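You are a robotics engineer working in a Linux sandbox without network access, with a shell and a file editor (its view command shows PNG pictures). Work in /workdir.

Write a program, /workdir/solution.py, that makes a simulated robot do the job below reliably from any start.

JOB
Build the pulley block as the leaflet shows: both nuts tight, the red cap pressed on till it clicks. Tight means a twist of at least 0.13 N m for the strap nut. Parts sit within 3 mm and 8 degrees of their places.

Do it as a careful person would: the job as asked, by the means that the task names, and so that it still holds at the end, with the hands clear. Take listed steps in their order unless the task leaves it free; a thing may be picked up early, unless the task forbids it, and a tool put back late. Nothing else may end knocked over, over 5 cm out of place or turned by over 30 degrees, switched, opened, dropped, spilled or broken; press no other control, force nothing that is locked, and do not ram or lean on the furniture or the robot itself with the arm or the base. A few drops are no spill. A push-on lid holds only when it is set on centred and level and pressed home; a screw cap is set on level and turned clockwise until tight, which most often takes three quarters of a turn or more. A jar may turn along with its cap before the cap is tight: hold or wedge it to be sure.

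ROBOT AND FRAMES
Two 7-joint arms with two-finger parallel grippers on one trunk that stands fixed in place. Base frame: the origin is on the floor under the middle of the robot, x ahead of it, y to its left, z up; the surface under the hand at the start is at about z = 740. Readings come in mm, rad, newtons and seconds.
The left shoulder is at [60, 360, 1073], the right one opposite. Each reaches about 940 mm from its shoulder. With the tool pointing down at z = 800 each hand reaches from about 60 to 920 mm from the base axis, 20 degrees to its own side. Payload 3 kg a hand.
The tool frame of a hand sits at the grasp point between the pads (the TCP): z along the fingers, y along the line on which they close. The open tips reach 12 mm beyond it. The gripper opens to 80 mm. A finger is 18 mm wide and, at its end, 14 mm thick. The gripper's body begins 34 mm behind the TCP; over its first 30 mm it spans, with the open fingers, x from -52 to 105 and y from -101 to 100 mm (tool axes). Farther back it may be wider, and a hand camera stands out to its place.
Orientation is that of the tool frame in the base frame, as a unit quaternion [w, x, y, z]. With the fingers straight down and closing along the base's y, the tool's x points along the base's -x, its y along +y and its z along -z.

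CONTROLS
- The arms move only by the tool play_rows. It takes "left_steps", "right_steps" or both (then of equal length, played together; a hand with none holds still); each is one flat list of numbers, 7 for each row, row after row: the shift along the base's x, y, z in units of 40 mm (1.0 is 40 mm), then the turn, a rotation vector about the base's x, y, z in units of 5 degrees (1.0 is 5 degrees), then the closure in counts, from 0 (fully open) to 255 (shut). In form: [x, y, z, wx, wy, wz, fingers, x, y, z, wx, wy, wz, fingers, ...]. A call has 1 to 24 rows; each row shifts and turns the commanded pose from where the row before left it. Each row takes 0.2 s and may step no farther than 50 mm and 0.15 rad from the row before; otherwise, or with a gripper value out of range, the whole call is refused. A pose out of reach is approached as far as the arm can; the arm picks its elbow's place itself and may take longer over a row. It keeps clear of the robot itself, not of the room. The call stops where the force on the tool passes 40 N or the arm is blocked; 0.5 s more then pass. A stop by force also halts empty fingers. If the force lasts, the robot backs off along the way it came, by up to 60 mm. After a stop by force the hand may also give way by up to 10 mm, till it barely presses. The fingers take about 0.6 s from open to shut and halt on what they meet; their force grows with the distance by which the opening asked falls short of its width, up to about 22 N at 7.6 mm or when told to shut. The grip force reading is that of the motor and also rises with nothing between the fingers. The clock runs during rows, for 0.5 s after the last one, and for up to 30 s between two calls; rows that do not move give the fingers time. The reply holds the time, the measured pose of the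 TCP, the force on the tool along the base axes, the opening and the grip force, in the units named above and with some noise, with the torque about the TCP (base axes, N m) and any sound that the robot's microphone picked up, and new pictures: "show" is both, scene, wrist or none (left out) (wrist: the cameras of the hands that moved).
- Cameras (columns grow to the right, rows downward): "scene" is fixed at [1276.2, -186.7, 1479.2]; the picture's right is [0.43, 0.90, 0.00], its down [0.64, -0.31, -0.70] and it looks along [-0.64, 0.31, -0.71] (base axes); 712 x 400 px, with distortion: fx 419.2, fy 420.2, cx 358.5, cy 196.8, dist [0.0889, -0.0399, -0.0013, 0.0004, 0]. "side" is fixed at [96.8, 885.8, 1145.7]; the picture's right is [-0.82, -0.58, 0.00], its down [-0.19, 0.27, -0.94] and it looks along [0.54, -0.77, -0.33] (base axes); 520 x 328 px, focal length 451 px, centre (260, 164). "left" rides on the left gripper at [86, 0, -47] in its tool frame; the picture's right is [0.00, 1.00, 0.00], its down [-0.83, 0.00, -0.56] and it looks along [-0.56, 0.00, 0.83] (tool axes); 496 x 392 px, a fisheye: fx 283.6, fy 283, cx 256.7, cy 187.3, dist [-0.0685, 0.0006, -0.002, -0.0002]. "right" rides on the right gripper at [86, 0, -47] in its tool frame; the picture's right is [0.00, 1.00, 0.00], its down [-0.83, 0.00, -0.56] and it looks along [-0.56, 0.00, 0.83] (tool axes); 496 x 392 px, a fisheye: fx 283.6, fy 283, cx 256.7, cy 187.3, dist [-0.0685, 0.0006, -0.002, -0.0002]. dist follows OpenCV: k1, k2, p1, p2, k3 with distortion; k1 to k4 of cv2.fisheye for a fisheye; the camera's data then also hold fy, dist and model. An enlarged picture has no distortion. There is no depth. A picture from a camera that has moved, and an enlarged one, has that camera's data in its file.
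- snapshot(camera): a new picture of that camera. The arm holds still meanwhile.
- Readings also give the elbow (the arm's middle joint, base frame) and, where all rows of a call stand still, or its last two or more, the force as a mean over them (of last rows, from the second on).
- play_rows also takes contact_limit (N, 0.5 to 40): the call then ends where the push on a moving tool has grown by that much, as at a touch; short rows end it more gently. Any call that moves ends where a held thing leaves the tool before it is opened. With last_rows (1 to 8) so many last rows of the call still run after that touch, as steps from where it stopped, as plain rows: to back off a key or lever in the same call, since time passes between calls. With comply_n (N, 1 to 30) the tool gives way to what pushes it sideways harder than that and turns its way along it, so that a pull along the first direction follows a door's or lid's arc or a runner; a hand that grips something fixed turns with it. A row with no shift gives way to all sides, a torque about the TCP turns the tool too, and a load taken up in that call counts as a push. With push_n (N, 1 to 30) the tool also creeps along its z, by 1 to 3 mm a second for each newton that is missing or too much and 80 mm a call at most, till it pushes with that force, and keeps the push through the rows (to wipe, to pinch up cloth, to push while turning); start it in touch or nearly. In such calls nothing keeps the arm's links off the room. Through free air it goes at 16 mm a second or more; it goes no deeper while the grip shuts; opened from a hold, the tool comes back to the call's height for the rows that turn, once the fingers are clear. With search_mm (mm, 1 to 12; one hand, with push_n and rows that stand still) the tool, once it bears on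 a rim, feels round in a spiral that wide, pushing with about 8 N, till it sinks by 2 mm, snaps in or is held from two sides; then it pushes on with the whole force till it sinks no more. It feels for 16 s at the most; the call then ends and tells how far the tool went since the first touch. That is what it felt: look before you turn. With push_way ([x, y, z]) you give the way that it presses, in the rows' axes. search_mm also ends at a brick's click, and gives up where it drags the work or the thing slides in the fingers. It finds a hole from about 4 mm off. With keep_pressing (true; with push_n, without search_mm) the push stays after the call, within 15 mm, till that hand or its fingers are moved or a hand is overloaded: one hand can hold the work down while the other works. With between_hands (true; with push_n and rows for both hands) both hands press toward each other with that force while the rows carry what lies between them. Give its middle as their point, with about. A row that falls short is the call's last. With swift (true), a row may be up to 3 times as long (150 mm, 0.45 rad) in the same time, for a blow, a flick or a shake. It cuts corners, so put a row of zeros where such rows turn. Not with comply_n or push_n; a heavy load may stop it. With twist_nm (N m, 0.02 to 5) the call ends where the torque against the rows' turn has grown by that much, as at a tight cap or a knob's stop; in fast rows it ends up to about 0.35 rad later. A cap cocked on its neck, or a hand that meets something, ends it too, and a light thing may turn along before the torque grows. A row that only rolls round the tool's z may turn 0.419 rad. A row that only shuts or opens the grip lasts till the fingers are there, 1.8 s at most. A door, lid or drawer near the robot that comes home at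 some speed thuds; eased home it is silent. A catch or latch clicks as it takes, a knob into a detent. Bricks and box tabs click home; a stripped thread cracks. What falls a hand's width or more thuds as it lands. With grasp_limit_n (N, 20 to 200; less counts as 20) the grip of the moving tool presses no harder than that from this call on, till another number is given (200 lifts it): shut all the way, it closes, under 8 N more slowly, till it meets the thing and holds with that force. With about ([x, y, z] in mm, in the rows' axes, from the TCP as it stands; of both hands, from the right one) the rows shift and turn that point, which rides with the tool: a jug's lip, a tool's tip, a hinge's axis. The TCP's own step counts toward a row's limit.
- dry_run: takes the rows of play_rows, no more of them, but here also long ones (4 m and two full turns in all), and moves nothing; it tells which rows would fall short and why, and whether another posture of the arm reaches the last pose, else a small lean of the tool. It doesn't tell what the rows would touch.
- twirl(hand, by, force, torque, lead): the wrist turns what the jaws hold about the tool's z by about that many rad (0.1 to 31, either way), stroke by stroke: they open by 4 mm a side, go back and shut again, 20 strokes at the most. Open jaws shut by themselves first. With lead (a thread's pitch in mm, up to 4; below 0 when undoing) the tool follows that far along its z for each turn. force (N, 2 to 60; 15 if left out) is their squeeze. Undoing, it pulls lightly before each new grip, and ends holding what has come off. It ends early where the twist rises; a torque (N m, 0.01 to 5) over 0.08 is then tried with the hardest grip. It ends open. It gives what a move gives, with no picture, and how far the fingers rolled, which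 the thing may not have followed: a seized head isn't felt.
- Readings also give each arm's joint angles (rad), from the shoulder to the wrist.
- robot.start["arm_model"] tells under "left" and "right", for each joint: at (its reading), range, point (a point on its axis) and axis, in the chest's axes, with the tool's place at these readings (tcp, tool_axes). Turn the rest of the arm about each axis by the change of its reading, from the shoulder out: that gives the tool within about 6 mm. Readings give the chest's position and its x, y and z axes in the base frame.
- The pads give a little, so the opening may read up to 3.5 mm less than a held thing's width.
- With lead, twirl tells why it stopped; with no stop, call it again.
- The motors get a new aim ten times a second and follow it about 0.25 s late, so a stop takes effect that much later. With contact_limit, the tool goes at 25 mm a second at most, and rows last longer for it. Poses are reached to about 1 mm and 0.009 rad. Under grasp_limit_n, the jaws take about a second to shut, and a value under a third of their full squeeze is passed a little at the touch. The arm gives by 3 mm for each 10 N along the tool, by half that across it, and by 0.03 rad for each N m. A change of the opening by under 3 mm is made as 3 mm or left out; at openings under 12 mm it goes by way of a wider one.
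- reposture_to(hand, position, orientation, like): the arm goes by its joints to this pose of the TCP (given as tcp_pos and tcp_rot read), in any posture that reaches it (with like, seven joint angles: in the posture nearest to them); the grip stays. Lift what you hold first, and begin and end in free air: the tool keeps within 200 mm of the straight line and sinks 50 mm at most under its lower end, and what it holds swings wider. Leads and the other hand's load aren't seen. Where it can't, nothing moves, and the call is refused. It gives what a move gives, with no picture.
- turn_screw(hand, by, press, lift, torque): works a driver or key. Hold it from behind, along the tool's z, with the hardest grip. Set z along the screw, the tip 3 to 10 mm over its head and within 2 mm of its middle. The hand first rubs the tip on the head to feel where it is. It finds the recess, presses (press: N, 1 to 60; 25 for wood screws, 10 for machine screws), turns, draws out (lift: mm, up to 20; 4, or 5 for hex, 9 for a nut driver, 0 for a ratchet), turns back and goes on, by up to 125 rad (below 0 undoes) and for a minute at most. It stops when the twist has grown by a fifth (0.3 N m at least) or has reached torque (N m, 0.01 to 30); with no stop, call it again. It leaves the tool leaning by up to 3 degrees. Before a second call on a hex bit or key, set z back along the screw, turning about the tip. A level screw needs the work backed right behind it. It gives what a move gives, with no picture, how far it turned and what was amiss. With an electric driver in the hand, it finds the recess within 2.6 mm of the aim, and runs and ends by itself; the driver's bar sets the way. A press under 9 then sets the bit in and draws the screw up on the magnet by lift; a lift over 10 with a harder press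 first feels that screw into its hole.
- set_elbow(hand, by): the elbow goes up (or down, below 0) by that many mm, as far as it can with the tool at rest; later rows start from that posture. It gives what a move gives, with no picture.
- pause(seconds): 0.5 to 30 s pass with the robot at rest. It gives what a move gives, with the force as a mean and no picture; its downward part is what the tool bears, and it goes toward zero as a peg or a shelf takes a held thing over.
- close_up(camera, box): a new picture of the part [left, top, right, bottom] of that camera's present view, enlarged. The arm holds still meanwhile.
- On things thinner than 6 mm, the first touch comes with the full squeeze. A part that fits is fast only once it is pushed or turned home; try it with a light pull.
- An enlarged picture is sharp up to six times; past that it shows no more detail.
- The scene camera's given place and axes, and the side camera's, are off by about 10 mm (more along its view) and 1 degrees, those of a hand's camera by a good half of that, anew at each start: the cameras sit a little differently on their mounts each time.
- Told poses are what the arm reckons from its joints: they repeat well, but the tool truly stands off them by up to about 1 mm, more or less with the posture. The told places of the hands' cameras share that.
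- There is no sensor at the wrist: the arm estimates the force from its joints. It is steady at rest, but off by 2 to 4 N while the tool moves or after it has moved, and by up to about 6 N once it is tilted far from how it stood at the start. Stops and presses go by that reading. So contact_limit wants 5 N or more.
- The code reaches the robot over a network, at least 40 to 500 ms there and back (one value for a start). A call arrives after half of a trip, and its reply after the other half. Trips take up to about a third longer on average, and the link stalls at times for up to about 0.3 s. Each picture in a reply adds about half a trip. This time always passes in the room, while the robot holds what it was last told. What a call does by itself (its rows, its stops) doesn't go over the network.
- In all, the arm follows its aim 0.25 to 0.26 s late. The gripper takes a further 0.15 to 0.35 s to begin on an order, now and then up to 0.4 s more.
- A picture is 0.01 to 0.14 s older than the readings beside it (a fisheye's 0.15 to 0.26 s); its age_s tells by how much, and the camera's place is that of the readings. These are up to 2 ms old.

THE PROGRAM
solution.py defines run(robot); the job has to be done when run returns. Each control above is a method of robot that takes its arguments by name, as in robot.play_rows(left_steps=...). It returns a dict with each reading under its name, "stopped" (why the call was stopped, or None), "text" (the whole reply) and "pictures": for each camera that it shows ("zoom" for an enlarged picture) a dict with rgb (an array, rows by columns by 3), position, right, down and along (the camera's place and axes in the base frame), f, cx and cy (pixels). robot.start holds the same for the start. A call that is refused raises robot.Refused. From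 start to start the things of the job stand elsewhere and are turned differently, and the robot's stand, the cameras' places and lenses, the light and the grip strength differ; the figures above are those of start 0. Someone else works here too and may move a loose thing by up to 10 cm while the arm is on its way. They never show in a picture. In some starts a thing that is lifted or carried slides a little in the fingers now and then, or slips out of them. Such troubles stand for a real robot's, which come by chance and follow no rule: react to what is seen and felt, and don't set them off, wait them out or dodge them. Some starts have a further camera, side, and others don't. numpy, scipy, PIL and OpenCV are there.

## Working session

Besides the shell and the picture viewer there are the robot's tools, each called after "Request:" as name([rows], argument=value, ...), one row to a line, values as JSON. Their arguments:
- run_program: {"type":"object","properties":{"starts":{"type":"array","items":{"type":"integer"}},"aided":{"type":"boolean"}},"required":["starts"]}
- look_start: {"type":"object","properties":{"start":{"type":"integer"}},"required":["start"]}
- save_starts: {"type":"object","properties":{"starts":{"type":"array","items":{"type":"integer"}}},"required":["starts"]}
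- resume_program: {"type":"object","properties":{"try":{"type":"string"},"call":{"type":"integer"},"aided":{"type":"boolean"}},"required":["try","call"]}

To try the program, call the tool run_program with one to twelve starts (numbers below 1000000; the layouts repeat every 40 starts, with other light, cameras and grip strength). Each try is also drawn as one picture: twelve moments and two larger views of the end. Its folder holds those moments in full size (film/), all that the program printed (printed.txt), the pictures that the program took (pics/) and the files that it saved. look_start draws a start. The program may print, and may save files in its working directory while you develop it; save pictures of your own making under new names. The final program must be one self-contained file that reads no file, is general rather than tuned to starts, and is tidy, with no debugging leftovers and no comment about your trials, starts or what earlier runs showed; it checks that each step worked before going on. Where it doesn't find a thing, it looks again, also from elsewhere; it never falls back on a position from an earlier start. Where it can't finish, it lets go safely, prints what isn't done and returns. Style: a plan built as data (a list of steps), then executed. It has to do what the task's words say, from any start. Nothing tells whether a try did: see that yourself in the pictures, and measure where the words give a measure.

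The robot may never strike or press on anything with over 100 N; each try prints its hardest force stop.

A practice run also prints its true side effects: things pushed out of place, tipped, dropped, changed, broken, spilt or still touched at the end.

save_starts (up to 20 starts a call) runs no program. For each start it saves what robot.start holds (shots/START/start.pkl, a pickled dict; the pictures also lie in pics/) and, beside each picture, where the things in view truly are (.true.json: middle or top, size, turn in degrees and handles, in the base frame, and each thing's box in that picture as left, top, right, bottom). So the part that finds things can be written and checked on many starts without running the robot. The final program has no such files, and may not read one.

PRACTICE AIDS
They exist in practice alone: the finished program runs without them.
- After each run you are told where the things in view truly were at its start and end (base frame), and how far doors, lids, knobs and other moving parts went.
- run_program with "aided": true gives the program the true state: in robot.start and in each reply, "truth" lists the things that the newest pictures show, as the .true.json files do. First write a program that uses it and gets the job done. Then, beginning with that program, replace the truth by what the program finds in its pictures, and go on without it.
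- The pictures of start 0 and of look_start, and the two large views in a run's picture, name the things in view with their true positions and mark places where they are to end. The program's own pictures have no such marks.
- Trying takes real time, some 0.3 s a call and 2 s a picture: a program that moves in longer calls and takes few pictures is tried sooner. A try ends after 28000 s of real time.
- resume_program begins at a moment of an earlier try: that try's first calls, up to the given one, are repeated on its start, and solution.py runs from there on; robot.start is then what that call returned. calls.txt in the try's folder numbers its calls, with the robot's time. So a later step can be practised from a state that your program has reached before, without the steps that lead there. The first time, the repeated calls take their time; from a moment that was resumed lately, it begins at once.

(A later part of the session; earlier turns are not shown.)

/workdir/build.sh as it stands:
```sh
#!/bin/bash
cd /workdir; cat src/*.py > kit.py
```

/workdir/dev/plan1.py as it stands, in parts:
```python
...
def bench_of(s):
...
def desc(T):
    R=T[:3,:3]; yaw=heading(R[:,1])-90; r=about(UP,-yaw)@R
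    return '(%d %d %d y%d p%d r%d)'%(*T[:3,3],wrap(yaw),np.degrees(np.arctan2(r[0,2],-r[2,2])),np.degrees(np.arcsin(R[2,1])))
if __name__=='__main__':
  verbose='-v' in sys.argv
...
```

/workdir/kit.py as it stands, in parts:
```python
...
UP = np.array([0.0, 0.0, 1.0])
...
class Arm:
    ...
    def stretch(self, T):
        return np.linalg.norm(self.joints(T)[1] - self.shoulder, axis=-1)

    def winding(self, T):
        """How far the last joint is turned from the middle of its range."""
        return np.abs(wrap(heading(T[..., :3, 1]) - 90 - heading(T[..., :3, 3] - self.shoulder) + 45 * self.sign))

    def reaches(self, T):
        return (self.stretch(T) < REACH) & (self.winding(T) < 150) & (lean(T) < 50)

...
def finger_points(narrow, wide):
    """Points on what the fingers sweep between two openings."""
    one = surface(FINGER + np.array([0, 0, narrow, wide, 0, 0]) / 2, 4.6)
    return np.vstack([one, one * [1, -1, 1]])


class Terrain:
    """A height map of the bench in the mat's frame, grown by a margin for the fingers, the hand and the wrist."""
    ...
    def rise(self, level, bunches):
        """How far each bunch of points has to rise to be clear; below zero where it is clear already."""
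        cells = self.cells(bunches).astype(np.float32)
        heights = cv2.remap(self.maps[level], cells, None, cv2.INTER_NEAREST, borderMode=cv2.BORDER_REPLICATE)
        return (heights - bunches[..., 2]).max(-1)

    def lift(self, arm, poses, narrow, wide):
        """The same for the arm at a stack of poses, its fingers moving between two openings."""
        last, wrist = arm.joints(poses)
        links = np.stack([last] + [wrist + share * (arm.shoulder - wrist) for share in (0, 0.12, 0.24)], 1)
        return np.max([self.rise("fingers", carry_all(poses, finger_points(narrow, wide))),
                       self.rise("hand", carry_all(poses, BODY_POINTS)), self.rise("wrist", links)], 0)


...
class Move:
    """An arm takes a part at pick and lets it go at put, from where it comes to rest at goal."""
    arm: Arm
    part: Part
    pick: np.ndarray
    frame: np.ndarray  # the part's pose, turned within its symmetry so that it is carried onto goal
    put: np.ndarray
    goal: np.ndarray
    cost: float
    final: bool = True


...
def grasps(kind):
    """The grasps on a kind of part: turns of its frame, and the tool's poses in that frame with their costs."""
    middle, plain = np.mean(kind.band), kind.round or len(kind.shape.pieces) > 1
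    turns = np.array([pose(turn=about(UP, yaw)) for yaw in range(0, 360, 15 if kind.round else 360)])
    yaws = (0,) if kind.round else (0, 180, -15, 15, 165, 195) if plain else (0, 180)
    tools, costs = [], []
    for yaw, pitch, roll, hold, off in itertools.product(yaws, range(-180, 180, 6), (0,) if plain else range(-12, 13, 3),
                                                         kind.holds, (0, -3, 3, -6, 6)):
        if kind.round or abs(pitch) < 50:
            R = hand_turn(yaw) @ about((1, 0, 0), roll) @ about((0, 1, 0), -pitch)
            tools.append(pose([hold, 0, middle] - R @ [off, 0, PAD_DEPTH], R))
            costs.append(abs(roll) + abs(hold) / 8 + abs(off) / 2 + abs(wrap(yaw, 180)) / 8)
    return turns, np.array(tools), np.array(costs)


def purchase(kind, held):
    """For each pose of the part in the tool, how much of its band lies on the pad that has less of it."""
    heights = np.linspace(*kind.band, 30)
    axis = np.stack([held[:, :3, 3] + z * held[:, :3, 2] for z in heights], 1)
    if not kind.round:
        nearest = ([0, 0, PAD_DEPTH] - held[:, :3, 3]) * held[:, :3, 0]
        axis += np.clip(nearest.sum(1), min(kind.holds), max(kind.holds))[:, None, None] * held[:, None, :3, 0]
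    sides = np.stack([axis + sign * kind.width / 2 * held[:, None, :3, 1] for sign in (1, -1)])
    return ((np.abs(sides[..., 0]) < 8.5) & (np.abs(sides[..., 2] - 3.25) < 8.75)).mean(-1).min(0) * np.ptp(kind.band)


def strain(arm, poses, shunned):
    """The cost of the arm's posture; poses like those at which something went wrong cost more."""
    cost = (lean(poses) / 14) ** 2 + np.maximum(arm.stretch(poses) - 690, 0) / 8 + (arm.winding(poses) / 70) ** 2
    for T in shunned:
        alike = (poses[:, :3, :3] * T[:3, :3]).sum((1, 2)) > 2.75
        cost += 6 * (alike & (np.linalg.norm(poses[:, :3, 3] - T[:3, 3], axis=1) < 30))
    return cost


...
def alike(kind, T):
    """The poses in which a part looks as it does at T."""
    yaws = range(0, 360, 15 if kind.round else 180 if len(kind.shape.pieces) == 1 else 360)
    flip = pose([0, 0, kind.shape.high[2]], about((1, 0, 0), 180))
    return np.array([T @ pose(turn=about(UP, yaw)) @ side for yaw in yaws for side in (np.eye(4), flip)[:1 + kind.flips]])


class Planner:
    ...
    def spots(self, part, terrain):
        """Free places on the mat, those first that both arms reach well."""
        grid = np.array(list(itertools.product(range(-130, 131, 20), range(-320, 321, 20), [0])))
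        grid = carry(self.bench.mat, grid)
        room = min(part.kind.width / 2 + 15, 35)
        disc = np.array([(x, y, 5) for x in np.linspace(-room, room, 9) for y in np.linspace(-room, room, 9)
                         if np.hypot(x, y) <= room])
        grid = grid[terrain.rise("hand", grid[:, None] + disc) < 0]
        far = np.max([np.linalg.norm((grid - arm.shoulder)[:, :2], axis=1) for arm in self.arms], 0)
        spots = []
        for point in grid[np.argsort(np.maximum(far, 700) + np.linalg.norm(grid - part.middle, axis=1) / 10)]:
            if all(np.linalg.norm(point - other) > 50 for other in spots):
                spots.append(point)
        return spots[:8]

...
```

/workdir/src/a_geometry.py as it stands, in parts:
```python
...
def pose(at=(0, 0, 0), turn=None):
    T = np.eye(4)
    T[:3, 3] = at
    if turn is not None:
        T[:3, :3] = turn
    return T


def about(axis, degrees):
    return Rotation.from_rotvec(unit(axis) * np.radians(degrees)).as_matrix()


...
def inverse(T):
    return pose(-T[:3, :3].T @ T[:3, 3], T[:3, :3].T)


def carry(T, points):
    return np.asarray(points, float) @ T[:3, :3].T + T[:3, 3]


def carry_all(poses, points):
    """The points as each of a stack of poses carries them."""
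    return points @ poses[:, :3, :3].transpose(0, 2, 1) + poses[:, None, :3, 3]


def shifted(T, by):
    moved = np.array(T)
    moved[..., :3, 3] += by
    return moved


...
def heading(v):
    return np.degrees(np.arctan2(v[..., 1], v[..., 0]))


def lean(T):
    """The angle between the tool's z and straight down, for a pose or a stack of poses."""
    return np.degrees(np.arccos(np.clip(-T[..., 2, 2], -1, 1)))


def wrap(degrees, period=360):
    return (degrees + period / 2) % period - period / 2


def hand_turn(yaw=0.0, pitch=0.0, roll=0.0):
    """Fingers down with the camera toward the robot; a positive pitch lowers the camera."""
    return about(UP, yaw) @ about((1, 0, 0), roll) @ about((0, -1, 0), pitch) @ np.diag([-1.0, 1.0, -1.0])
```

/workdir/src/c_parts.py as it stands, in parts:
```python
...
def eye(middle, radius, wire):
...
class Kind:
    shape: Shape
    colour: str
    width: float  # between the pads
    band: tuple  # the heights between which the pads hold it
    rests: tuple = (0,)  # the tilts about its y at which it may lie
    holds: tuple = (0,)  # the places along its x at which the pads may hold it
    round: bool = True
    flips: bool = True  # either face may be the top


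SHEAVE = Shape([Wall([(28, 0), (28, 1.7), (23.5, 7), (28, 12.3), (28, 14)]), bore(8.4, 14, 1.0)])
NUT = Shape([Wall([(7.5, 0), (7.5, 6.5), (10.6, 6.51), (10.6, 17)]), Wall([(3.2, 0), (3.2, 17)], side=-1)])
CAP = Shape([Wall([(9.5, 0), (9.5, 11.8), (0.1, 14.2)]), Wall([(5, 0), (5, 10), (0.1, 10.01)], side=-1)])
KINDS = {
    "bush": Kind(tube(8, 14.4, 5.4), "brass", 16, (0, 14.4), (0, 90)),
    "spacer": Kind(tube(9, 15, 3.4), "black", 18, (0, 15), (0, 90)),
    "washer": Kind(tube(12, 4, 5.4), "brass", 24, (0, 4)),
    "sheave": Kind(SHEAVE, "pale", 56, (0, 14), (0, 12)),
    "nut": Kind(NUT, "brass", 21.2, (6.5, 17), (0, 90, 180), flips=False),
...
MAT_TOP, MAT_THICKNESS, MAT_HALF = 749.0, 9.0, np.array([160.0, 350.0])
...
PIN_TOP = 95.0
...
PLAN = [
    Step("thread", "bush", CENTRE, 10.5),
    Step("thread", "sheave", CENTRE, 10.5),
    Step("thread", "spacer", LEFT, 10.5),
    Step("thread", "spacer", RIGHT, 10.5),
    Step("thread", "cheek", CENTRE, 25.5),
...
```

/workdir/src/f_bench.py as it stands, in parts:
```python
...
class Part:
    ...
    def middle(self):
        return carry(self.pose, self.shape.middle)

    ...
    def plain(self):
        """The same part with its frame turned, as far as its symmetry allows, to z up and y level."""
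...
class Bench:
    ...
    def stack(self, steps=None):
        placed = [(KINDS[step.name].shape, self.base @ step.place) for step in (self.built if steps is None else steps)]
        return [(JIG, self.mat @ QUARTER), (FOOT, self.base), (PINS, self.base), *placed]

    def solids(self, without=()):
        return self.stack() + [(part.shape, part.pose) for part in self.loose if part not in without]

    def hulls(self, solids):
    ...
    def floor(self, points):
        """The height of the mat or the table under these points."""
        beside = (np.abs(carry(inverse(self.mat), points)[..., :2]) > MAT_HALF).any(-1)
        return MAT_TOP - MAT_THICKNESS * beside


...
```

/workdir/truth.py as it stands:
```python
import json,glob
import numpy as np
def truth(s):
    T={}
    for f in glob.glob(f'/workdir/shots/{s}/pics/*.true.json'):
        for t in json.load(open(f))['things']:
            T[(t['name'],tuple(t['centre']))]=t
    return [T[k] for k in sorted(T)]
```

```bash
cd /workdir; cat > src/i_planning.py <<'E'


# ---------------------------------------------------------------- planning a move

SLACK = 9.0  # by how much the fingers open beyond a part's width
PAD_DEPTH = 7.0  # how far beyond the TCP the pads hold a part
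RELAY_COST = 20.0


@dataclass
class Move:
    """An arm takes a part at pick and lets it go at put, from where it comes to rest at goal."""
    arm: Arm
    part: Part
    pick: np.ndarray
    frame: np.ndarray  # the part's pose, turned within its symmetry so that it is carried onto goal
    put: np.ndarray
    goal: np.ndarray
    cost: float
    final: bool = True

    def outcome(self):
        """The part as it lies after it has been put down on the mat."""
        part = Part(self.part.name, self.goal).plain()
        if part.kind.round and part.tilt < 45:
            return Part(part.name, pose([*part.middle[:2], MAT_TOP]))
        return part


@functools.cache
def grasps(kind):
    """The grasps on a kind of part: turns of its frame, and the tool's poses in that frame with their costs."""
    turns = np.array([pose(turn=about(UP, yaw)) for yaw in range(0, 360, 15 if kind.round else 360)])
    yaws = (0,) if kind.round else (0, 180) if kind.flat else (0, 180, -15, 15, 165, 195)
    pitches = range(-180, 180, 6) if kind.round else range(-48, 49, 6)
    rolls = range(-12, 13, 3) if kind.flat else (0,)
    tools, costs = [], []
    for yaw, pitch, roll, hold, off in itertools.product(yaws, pitches, rolls, kind.holds, (0, -3, 3, -6, 6)):
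        R = hand_turn(yaw, pitch, roll)
        tools.append(pose([hold, 0, np.mean(kind.band)] - R @ [off, 0, PAD_DEPTH], R))
        costs.append(abs(roll) + abs(hold) / 8 + abs(off) / 2 + abs(wrap(yaw, 180)) / 8)
    return turns, np.array(tools), np.array(costs)


def purchase(kind, held):
    """For each pose of the part in the tool, how much of its band lies on the pad that has less of it."""
    along = np.clip((([0, 0, PAD_DEPTH] - held[:, :3, 3]) * held[:, :3, 0]).sum(1), min(kind.holds), max(kind.holds))
    line = carry_all(held, np.linspace(*kind.band, 30)[:, None] * UP) + along[:, None, None] * held[:, None, :3, 0]
    sides = np.stack([line + sign * kind.width / 2 * held[:, None, :3, 1] for sign in (1, -1)])
    return ((np.abs(sides[..., 0]) < 8.5) & (np.abs(sides[..., 2] - 3.25) < 8.75)).mean(-1).min(0) * np.ptp(kind.band)


def alike(kind, T):
    """The poses in which a part looks as it does at T."""
    yaws = range(0, 360, 15 if kind.round else 180 if kind.flat else 360)
    return np.array([T @ pose(turn=about(UP, yaw)) @ side for yaw in yaws for side in kind.sides])


def resting(kind, spot, rest):
    """Poses in which a part may be let go at a spot of the mat so as to lie at the tilt rest, and their costs."""
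    goals, costs = [], []
    tips = range(-21, 22, 7) if 90 in kind.rests else (0,)
    for yaw, tip, sign in itertools.product(range(0, 360, 15), tips, (1, -1) if rest else (1,)):
        R = about(UP, yaw) @ about((0, 1, 0), sign * rest + tip)
        if not rest or R[0, 2] < -0.7:  # a lying part is easiest to stand up with its top toward the robot
            T = pose([*(spot - R @ kind.shape.middle)[:2], MAT_TOP - (kind.shape.skin @ R[2]).min()], R)
            goals += [T @ side for side in kind.sides]
            costs += [(tip / 10) ** 2] * len(kind.sides)
    return np.array(goals), np.array(costs)


def cheapest(moves):
    return min(filter(None, moves), key=lambda move: move.cost, default=None)


class Planner:
    """Finds the next move of a part toward the place of a step: straight there, or by way of a spot on the mat."""

    def __init__(self, arms, bench, part, step):
        self.arms, self.bench, self.part, self.step = arms, bench, part, step
        self.solids = bench.stack(PLAN[:PLAN.index(step)]) + bench.scattered(without=part)
        self.terrain = Terrain(bench, self.solids)
        self.taken = self.picks(part, bench.stack() + bench.scattered(without=part))

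    def strain(self, arm, poses):
        """The cost of the arm's posture; poses like those at which something went wrong cost more."""
        cost = (lean(poses) / 14) ** 2 + np.maximum(arm.stretch(poses) - 690, 0) / 8 + (arm.winding(poses) / 70) ** 2
        for T in self.bench.shunned:
            similar = (poses[:, :3, :3] * T[:3, :3]).sum((1, 2)) > 2.75
            cost += 6 * (similar & (np.linalg.norm(poses[:, :3, 3] - T[:3, 3], axis=1) < 30))
        return cost

    def picks(self, part, solids):
        """For each arm, the best way to take each grasp that can be had: (tool poses, the part's frames, costs)."""
        kind, terrain, taken = part.kind, Terrain(self.bench, solids, part), {}
        turns, tools, grasp_costs = grasps(kind)
        openings = kind.width, kind.width + SLACK
        every = (part.pose @ turns)[:, None] @ tools
        for arm in self.arms:
            turn, grasp = np.nonzero(arm.reaches(every) & (np.abs(every[..., 2, 1]) < 0.37))
            if not len(turn):
                continue
            poses, frames = every[turn, grasp], part.pose @ turns[turn]
            poses = shifted(poses, np.maximum(terrain.lift(arm, poses, *openings), 0)[:, None] * UP)
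            tight = terrain.rise("near", carry_all(poses, finger_points(*openings))) > 1
            share = purchase(kind, np.linalg.inv(poses) @ frames) / min(np.ptp(kind.band), 10)
            costs = grasp_costs[grasp] + self.strain(arm, poses) + 5 * tight + 14 * np.maximum(1 - share, 0)
            order = np.argsort(costs + 1e3 * (share < 0.45))[:(share >= 0.45).sum()]
            best = order[np.unique(grasp[order], return_index=True)[1]]
            if len(best):
                taken[arm] = poses[best], frames[best], costs[best]
        return taken

    def moves(self, part, taken, goals, goal_costs, fall, upright=False):
        """The moves from these picks to these goals, the best first.

        The part falls where the hand cannot follow it down: fall gives the greatest height and the cost of each mm.
        """
        found = []
        for arm, (poses, frames, costs) in taken.items():
            puts = goals[:, None] @ (np.linalg.inv(frames) @ poses)
            usable = arm.reaches(puts)
            if upright:
                usable &= (lean(puts) < 2) & (np.linalg.norm(puts[..., :2, 3] - goals[:, None, :2, 3], axis=-1) < 1.5)
            goal, pick = np.nonzero(usable)
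            if not len(goal):
                continue
            puts = puts[goal, pick]
            costs = costs[pick] + goal_costs[goal] + self.strain(arm, puts)
            some = np.argsort(costs)[:1000]
            drops = np.maximum(self.terrain.lift(arm, puts[some], part.kind.width, part.kind.width + SLACK), 0)
            found += [Move(arm, part, poses[pick[k]], frames[pick[k]], shifted(puts[k], drop * UP), goals[goal[k]],
                           costs[k] + fall[1] * drop) for k, drop in zip(some, drops) if drop <= fall[0]]
        return sorted(found, key=lambda move: move.cost)

    def direct(self, part=None):
        """The best move straight to the pin, of the part as it lies or as it would lie."""
        taken = self.picks(part, self.solids) if part else self.taken
        part, step = part or self.part, self.step
        goals = alike(part.kind, self.bench.base @ step.place)
        fall = max(PIN_TOP - 25 - step.seat, 4), 0.1 if part.kind.round or part.kind.flat else 0.4
        return cheapest(self.moves(part, taken, goals, np.zeros(len(goals)), fall, upright=step.action != "thread"))

    def free(self, bunches):
        """Whether the mat is bare under each bunch of points."""
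        low = bunches * [1, 1, 0] + (MAT_TOP + 5) * UP
        return (self.terrain.rise("hand", low) < 0) & (self.bench.floor(low) == MAT_TOP).all(1)

    def spots(self):
        """Free places on the mat, those first that both arms reach well."""
        grid = carry(self.bench.mat, list(itertools.product(range(-130, 131, 15), range(-320, 321, 15), [0])))
        room = min(self.part.kind.width / 2 + 15, 35) * np.linspace(-1, 1, 9)
        disc = np.array([(x, y, 0) for x in room for y in room if np.hypot(x, y) <= room[-1]])
        grid = grid[self.free(grid[:, None] + disc)]
        far = np.max([np.linalg.norm((grid - arm.shoulder)[:, :2], axis=1) for arm in self.arms], 0)
        crowded = ~self.free(grid[:, None] + 1.5 * disc)
        spots = []
        for point in grid[np.argsort(np.maximum(far, 720) + 40 * crowded + np.linalg.norm(grid - self.part.middle, axis=1) / 10)]:
            if all(np.linalg.norm(point - other) > 45 for other in spots):
                spots.append(point)
        return spots[:14]

    def relay(self):
        """The best move to a free spot: one from which the part goes straight on, or else one that lays it better."""
        part, shape, found = self.part, self.part.shape, []
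        inner = np.vstack([shape.middle + share * (shape.skin - shape.middle) for share in (1, 0.75, 0.5, 0.25)])
        for rest, spot in itertools.product((0, 90) if part.tilt > 60 else (0,), self.spots() if self.taken else []):
            if len(found) >= 4 or found and rest:
                break
            goals, costs = resting(part.kind, spot, rest)
            free = self.free(carry_all(goals, inner))
            options = self.moves(part, self.taken, goals[free], costs[free], fall=(2.5, 1))
            ways = {0 if part.kind.round else round(heading(move.goal[:3, 0]) / 45): move for move in options[::-1]}
            for move in sorted(ways.values(), key=lambda move: move.cost)[:4]:
                onward = None if rest else self.direct(move.outcome())
                if rest or onward:
                    move.cost, move.final = move.cost + RELAY_COST + (onward.cost if onward else 50), False
                    found.append(move)
        return cheapest(found)

    def threatened(self):
        """Whether the growing block will make the part much harder to take than it is now."""
        now, then = (min((costs.min() for _, _, costs in taken.values()), default=np.inf)
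                     for taken in (self.taken, self.picks(self.part, self.bench.stack(PLAN[:PLAN.index(self.step)]))))
        return then > now + 15


def next_move(arms, bench, parts, step):
    planners = [Planner(arms, bench, part, step) for part in parts]
    best = cheapest(planner.direct() for planner in planners)
    for planner in planners:
        if not best or best.final and best.cost > RELAY_COST + 12:
            best = cheapest([best, planner.relay()])
    return best
E
./py - <<'E'
p='/workdir/src/c_parts.py'; s=open(p).read()
s=s.replace('''    flips: bool = True  # either face may be the top
''','''    flips: bool = True  # either face may be the top

    @property
    def flat(self):
        return not self.round and len(self.shape.pieces) == 1

    @property
    def sides(self):
        """The changes of its frame that bring each face to the top that may be there."""
        return [np.eye(4), pose(self.shape.high[2] * UP, about((1, 0, 0), 180))][:1 + self.flips]
''')
open(p,'w').write(s)
p='/workdir/src/f_bench.py'; s=open(p).read()
s=s.replace('''    def solids(self, without=()):
        return self.stack() + [(part.shape, part.pose) for part in self.loose if part not in without]
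''','''    def scattered(self, without=None):
        return [(part.shape, part.pose) for part in self.loose if part is not without]

    def solids(self, without=None):
        return self.stack() + self.scattered(without)
''')
open(p,'w').write(s)
p='/workdir/dev/plan1.py'; s=open(p).read()
s=s[:s.index("if __name__")]+'''def text(m): return '%s %s %s->%s drop %.0f cost %.0f%s'%(m.part.name,m.arm.side[0],desc(m.pick),desc(m.put),(m.put@inverse(m.pick)@m.frame)[2,3]-m.goal[2,3],m.cost,'' if m.final else ' RELAY')
if __name__=='__main__':
  verbose='-v' in sys.argv
  for s in map(int,[a for a in sys.argv[1:] if a!='-v']):
    b=bench_of(s); t=time.time(); notes=[]
    for part in list(b.loose):
        if np.linalg.norm(part.middle-b.mat[:3,3])<170:
            pl=Planner(arms,b,part,[x for x in PLAN if x.name==part.name][-1])
            if pl.threatened():
                m=pl.relay(); notes.append('STAGE '+(text(m) if m else 'NONE '+part.name))
                if m: b.loose.remove(part); b.loose.append(m.outcome())
    for step in PLAN:
        for k in range(4):
            parts=[p for p in b.loose if p.name==step.name] if k==0 else [part]
            if not parts: break
            m=next_move(arms,b,parts,step)
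            if m is None: notes.append('NONE %s %s'%(step.name,[((p.middle-b.mat[:3,3]).round(),round(p.tilt)) for p in parts])); b.loose.remove(parts[0]); break
            if verbose or m.cost>(24 if m.final else 36): notes.append(text(m))
            b.loose.remove(m.part)
            if m.final: break
            part=m.outcome(); b.loose.append(part)
        b.built.append(step)
    print(s,b.mat[:2,3],'%.0fs'%(time.time()-t)); [print('   ',n) for n in notes]; sys.stdout.flush()
'''
open(p,'w').write(s)
E
./build.sh; (./py dev/plan1.py $(seq 0 19) > /tmp/p1.txt 2>&1 &  ./py dev/plan1.py $(seq 20 39) > /tmp/p2.txt 2>&1; wait); cat /tmp/p1.txt /tmp/p2.txt
```

```text
0 [715. 100.] 14s
    STAGE NONE strap
    spacer l (697 470 755 y-93 p-42 r0)->(710 51 826 y45 p48 r0) drop 11 cost 25
    NONE strap [(array([110.,   0.,  10.]), 0)]
1 [665. -50.] 28s
    STAGE strap r (775 -70 770 y90 p0 r3)->(536 170 763 y45 p0 r3) drop 1 cost 39 RELAY
    NONE small eye [(array([ 153., -121.,    7.]), 11)]
    cap l (838 25 756 y1 p20 r0)->(595 110 765 y-135 p11 r0) drop 0 cost 78 RELAY
    cap l (591 106 765 y-135 p-48 r0)->(547 189 766 y-59 p26 r0) drop 0 cost 41 RELAY
2 [615.   0.] 20s
    STAGE strap l (725 20 770 y-89 p0 r-3)->(525 165 763 y-15 p0 r-3) drop 1 cost 38 RELAY
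3 [615.  50.] 20s
    STAGE strap r (725 30 770 y90 p0 r3)->(705 -32 763 y120 p0 r3) drop 1 cost 41 RELAY
    spacer l (639 423 755 y-86 p-42 r0)->(610 1 826 y45 p48 r0) drop 11 cost 26
4 [715.   0.] 15s
    NONE strap [(array([110.,   0.,  10.]), 0)]
    nut r (887 -113 756 y-176 p-35 r0)->(599 -80 767 y30 p-21 r0) drop -0 cost 86 RELAY
    nut r (596 -82 767 y30 p8 r0)->(598 -81 766 y45 p-6 r0) drop 0 cost 71 RELAY
    nut r (595 -84 765 y45 p30 r0)->(614 58 768 y105 p-38 r0) drop -0 cost 37 RELAY
5 [565. 100.] 20s
    STAGE strap l (675 80 770 y-89 p0 r-3)->(689 -23 763 y-45 p0 r-3) drop 1 cost 38 RELAY
6 [715.  50.] 12s
    large eye r (635 18 771 y-40 p29 r-2)->(715 6 811 y105 p23 r0) drop 9 cost 28
    NONE strap [(array([110.,   0.,  10.]), 0)]
7 [715. 100.] 8s
    STAGE NONE strap
    NONE strap [(array([110.,   0.,  10.]), 0)]
8 [615.  50.] 23s
    STAGE strap l (725 70 770 y-89 p0 r-3)->(520 122 763 y-59 p0 r-3) drop 1 cost 39 RELAY
    cap r (791 -112 757 y6 p8 r0)->(558 -148 765 y135 p6 r0) drop 0 cost 74 RELAY
    cap l (557 -147 764 y-45 p23 r0)->(545 -34 764 y-90 p-45 r0) drop 1 cost 39 RELAY
9 [665.   0.] 16s
    STAGE strap r (775 -36 770 y90 p0 r3)->(562 -96 763 y59 p0 r3) drop 1 cost 44 RELAY
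    NONE small eye [(array([ 154., -164.,    7.]), 12)]
10 [715. 100.] 7s
    STAGE NONE strap
    NONE strap [(array([110.,   0.,  10.]), 0)]
11 [765. 100.] 13s
    NONE cheek [(array([ 105., -268.,   12.]), 0)]
    NONE strap [(array([110.,   0.,  10.]), 0)]
12 [715.  50.] 11s
    NONE strap [(array([110.,   0.,  10.]), 0)]
    NONE nut [(array([171.,  15.,   2.]), 91)]
13 [715.  50.] 8s
    NONE strap [(array([110.,   0.,  10.]), 0)]
14 [565.   0.] 18s
    STAGE strap r (675 -20 770 y90 p0 r3)->(470 -82 763 y59 p0 r3) drop 1 cost 39 RELAY
15 [715. -50.] 8s
    NONE strap [(array([110.,   0.,  10.]), 0)]
16 [615. 100.] 16s
    STAGE strap l (725 80 770 y-89 p0 r-3)->(739 6 763 y-45 p0 r-3) drop 1 cost 38 RELAY
17 [665.  50.] 15s
    STAGE strap l (775 70 770 y-89 p0 r-3)->(570 122 763 y-59 p0 r-3) drop 1 cost 40 RELAY
18 [615. -50.] 17s
    STAGE strap l (725 -30 770 y-89 p0 r-3)->(520 22 763 y-59 p0 r-3) drop 1 cost 40 RELAY
19 [615. 100.] 15s
    STAGE strap l (725 80 770 y-89 p0 r-3)->(680 -75 763 y-90 p0 r-3) drop 1 cost 37 RELAY
20 [665.   0.] 14s
    STAGE strap r (775 -36 770 y90 p0 r3)->(526 -99 763 y75 p0 r3) drop 1 cost 42 RELAY
21 [665.   0.] 18s
    STAGE strap l (775 36 770 y-89 p0 r-3)->(524 185 763 y-45 p0 r-3) drop 1 cost 42 RELAY
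22 [665. -50.] 19s
    STAGE strap r (775 -70 770 y90 p0 r3)->(575 -140 763 y-15 p0 r3) drop 1 cost 44 RELAY
    bush l (834 173 756 y-2 p23 r0)->(551 103 764 y-75 p-45 r0) drop 1 cost 44 RELAY
    spacer l (718 317 756 y-91 p-43 r0)->(659 -99 826 y45 p48 r0) drop 11 cost 26
23 [565. -50.] 30s
    STAGE strap r (675 -30 770 y90 p0 r3)->(615 130 763 y90 p0 r3) drop 1 cost 37 RELAY
    spacer l (489 319 756 y-98 p-43 r0)->(557 -94 833 y0 p48 r0) drop 15 cost 26
24 [665. 100.] 15s
    STAGE strap l (775 120 770 y-89 p0 r-3)->(569 17 763 y59 p0 r-3) drop 1 cost 43 RELAY
25 [665.   0.] 17s
    STAGE strap r (775 -36 770 y90 p0 r3)->(763 -95 763 y120 p0 r3) drop 1 cost 45 RELAY
    small eye l (559 35 771 y-72 p13 r2)->(549 15 768 y45 p24 r0) drop 0 cost 51 RELAY
26 [615.  50.] 20s
    STAGE strap l (725 70 770 y-89 p0 r-3)->(680 -54 763 y-90 p0 r-3) drop 1 cost 37 RELAY
    small eye r (522 120 768 y79 p-35 r-2)->(498 93 764 y-135 p-48 r0) drop 0 cost 63 RELAY
    spacer l (474 425 759 y0 p0 r-15)->(529 119 768 y-45 p0 r0) drop -0 cost 72 RELAY
27 [665.   0.] 17s
    STAGE strap l (775 36 770 y-89 p0 r-3)->(562 86 763 y-59 p0 r-3) drop 1 cost 44 RELAY
28 [665. 100.] 12s
    STAGE strap l (775 120 770 y-89 p0 r-3)->(605 -84 763 y0 p0 r-3) drop 1 cost 41 RELAY
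29 [665. -50.] 17s
    STAGE strap r (775 -70 770 y90 p0 r3)->(650 165 763 y75 p0 r3) drop 1 cost 42 RELAY
30 [715.  50.] 13s
    STAGE nut l (781 86 768 y-148 p-5 r-3)->(585 -120 767 y-90 p-6 r0) drop -0 cost 22 RELAY
    small eye r (724 -90 764 y88 p10 r0)->(644 45 763 y0 p0 r0) drop 0 cost 40 RELAY
    spacer l (777 412 756 y-96 p-40 r0)->(709 0 826 y44 p48 r0) drop 13 cost 26
    NONE strap [(array([110.,   0.,  10.]), 0)]
31 [665.  50.] 24s
    STAGE strap l (775 70 770 y-89 p0 r-3)->(560 115 763 y15 p0 r-3) drop 1 cost 43 RELAY
    nut r (840 -237 757 y0 p5 r0)->(578 -133 766 y135 p6 r0) drop 0 cost 72 RELAY
    nut r (574 -129 765 y135 p-35 r0)->(577 -136 768 y30 p32 r0) drop 0 cost 38 RELAY
32 [715.  50.] 8s
    NONE small eye [(array([-81.,  -2.,   6.]), 11)]
    spacer l (724 418 759 y-1 p0 r-14)->(599 104 768 y-45 p0 r0) drop -0 cost 72 RELAY
    spacer r (594 110 764 y135 p-47 r0)->(708 92 833 y14 p41 r0) drop 15 cost 25
    spacer l (815 422 759 y-6 p0 r-14)->(599 104 768 y-45 p0 r0) drop -0 cost 72 RELAY
    NONE strap [(array([110.,   0.,  10.]), 0)]
33 [615.   0.] 21s
    STAGE strap r (725 -20 770 y90 p0 r3)->(497 -90 763 y30 p0 r3) drop 1 cost 38 RELAY
    spacer l (598 366 759 y1 p0 r-14)->(544 159 768 y-45 p0 r0) drop -0 cost 72 RELAY
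34 [665.   0.] 18s
    STAGE strap l (775 36 770 y-89 p0 r-3)->(559 160 763 y0 p0 r-3) drop 1 cost 44 RELAY
35 [715. -50.] 8s
    large eye l (639 0 770 y-80 p18 r1)->(714 -90 825 y-75 p24 r0) drop 24 cost 27
    NONE strap [(array([110.,   0.,  10.]), 0)]
36 [665. 100.] 13s
    STAGE strap l (775 120 770 y-89 p0 r-3)->(545 145 763 y-15 p0 r-3) drop 1 cost 39 RELAY
    NONE large eye [(array([158.,  33.,   6.]), 6)]
    spacer l (535 461 759 y-10 p0 r-15)->(549 79 768 y-30 p0 r0) drop 0 cost 72 RELAY
37 [615.   0.] 17s
    STAGE strap l (725 20 770 y-89 p0 r-3)->(520 72 763 y-59 p0 r-3) drop 1 cost 39 RELAY
38 [715.   0.] 7s
    NONE strap [(array([110.,   0.,  10.]), 0)]
39 [665. -50.] 18s
    STAGE strap r (775 -70 770 y90 p0 r3)->(560 109 763 y0 p0 r3) drop 1 cost 41 RELAY
```

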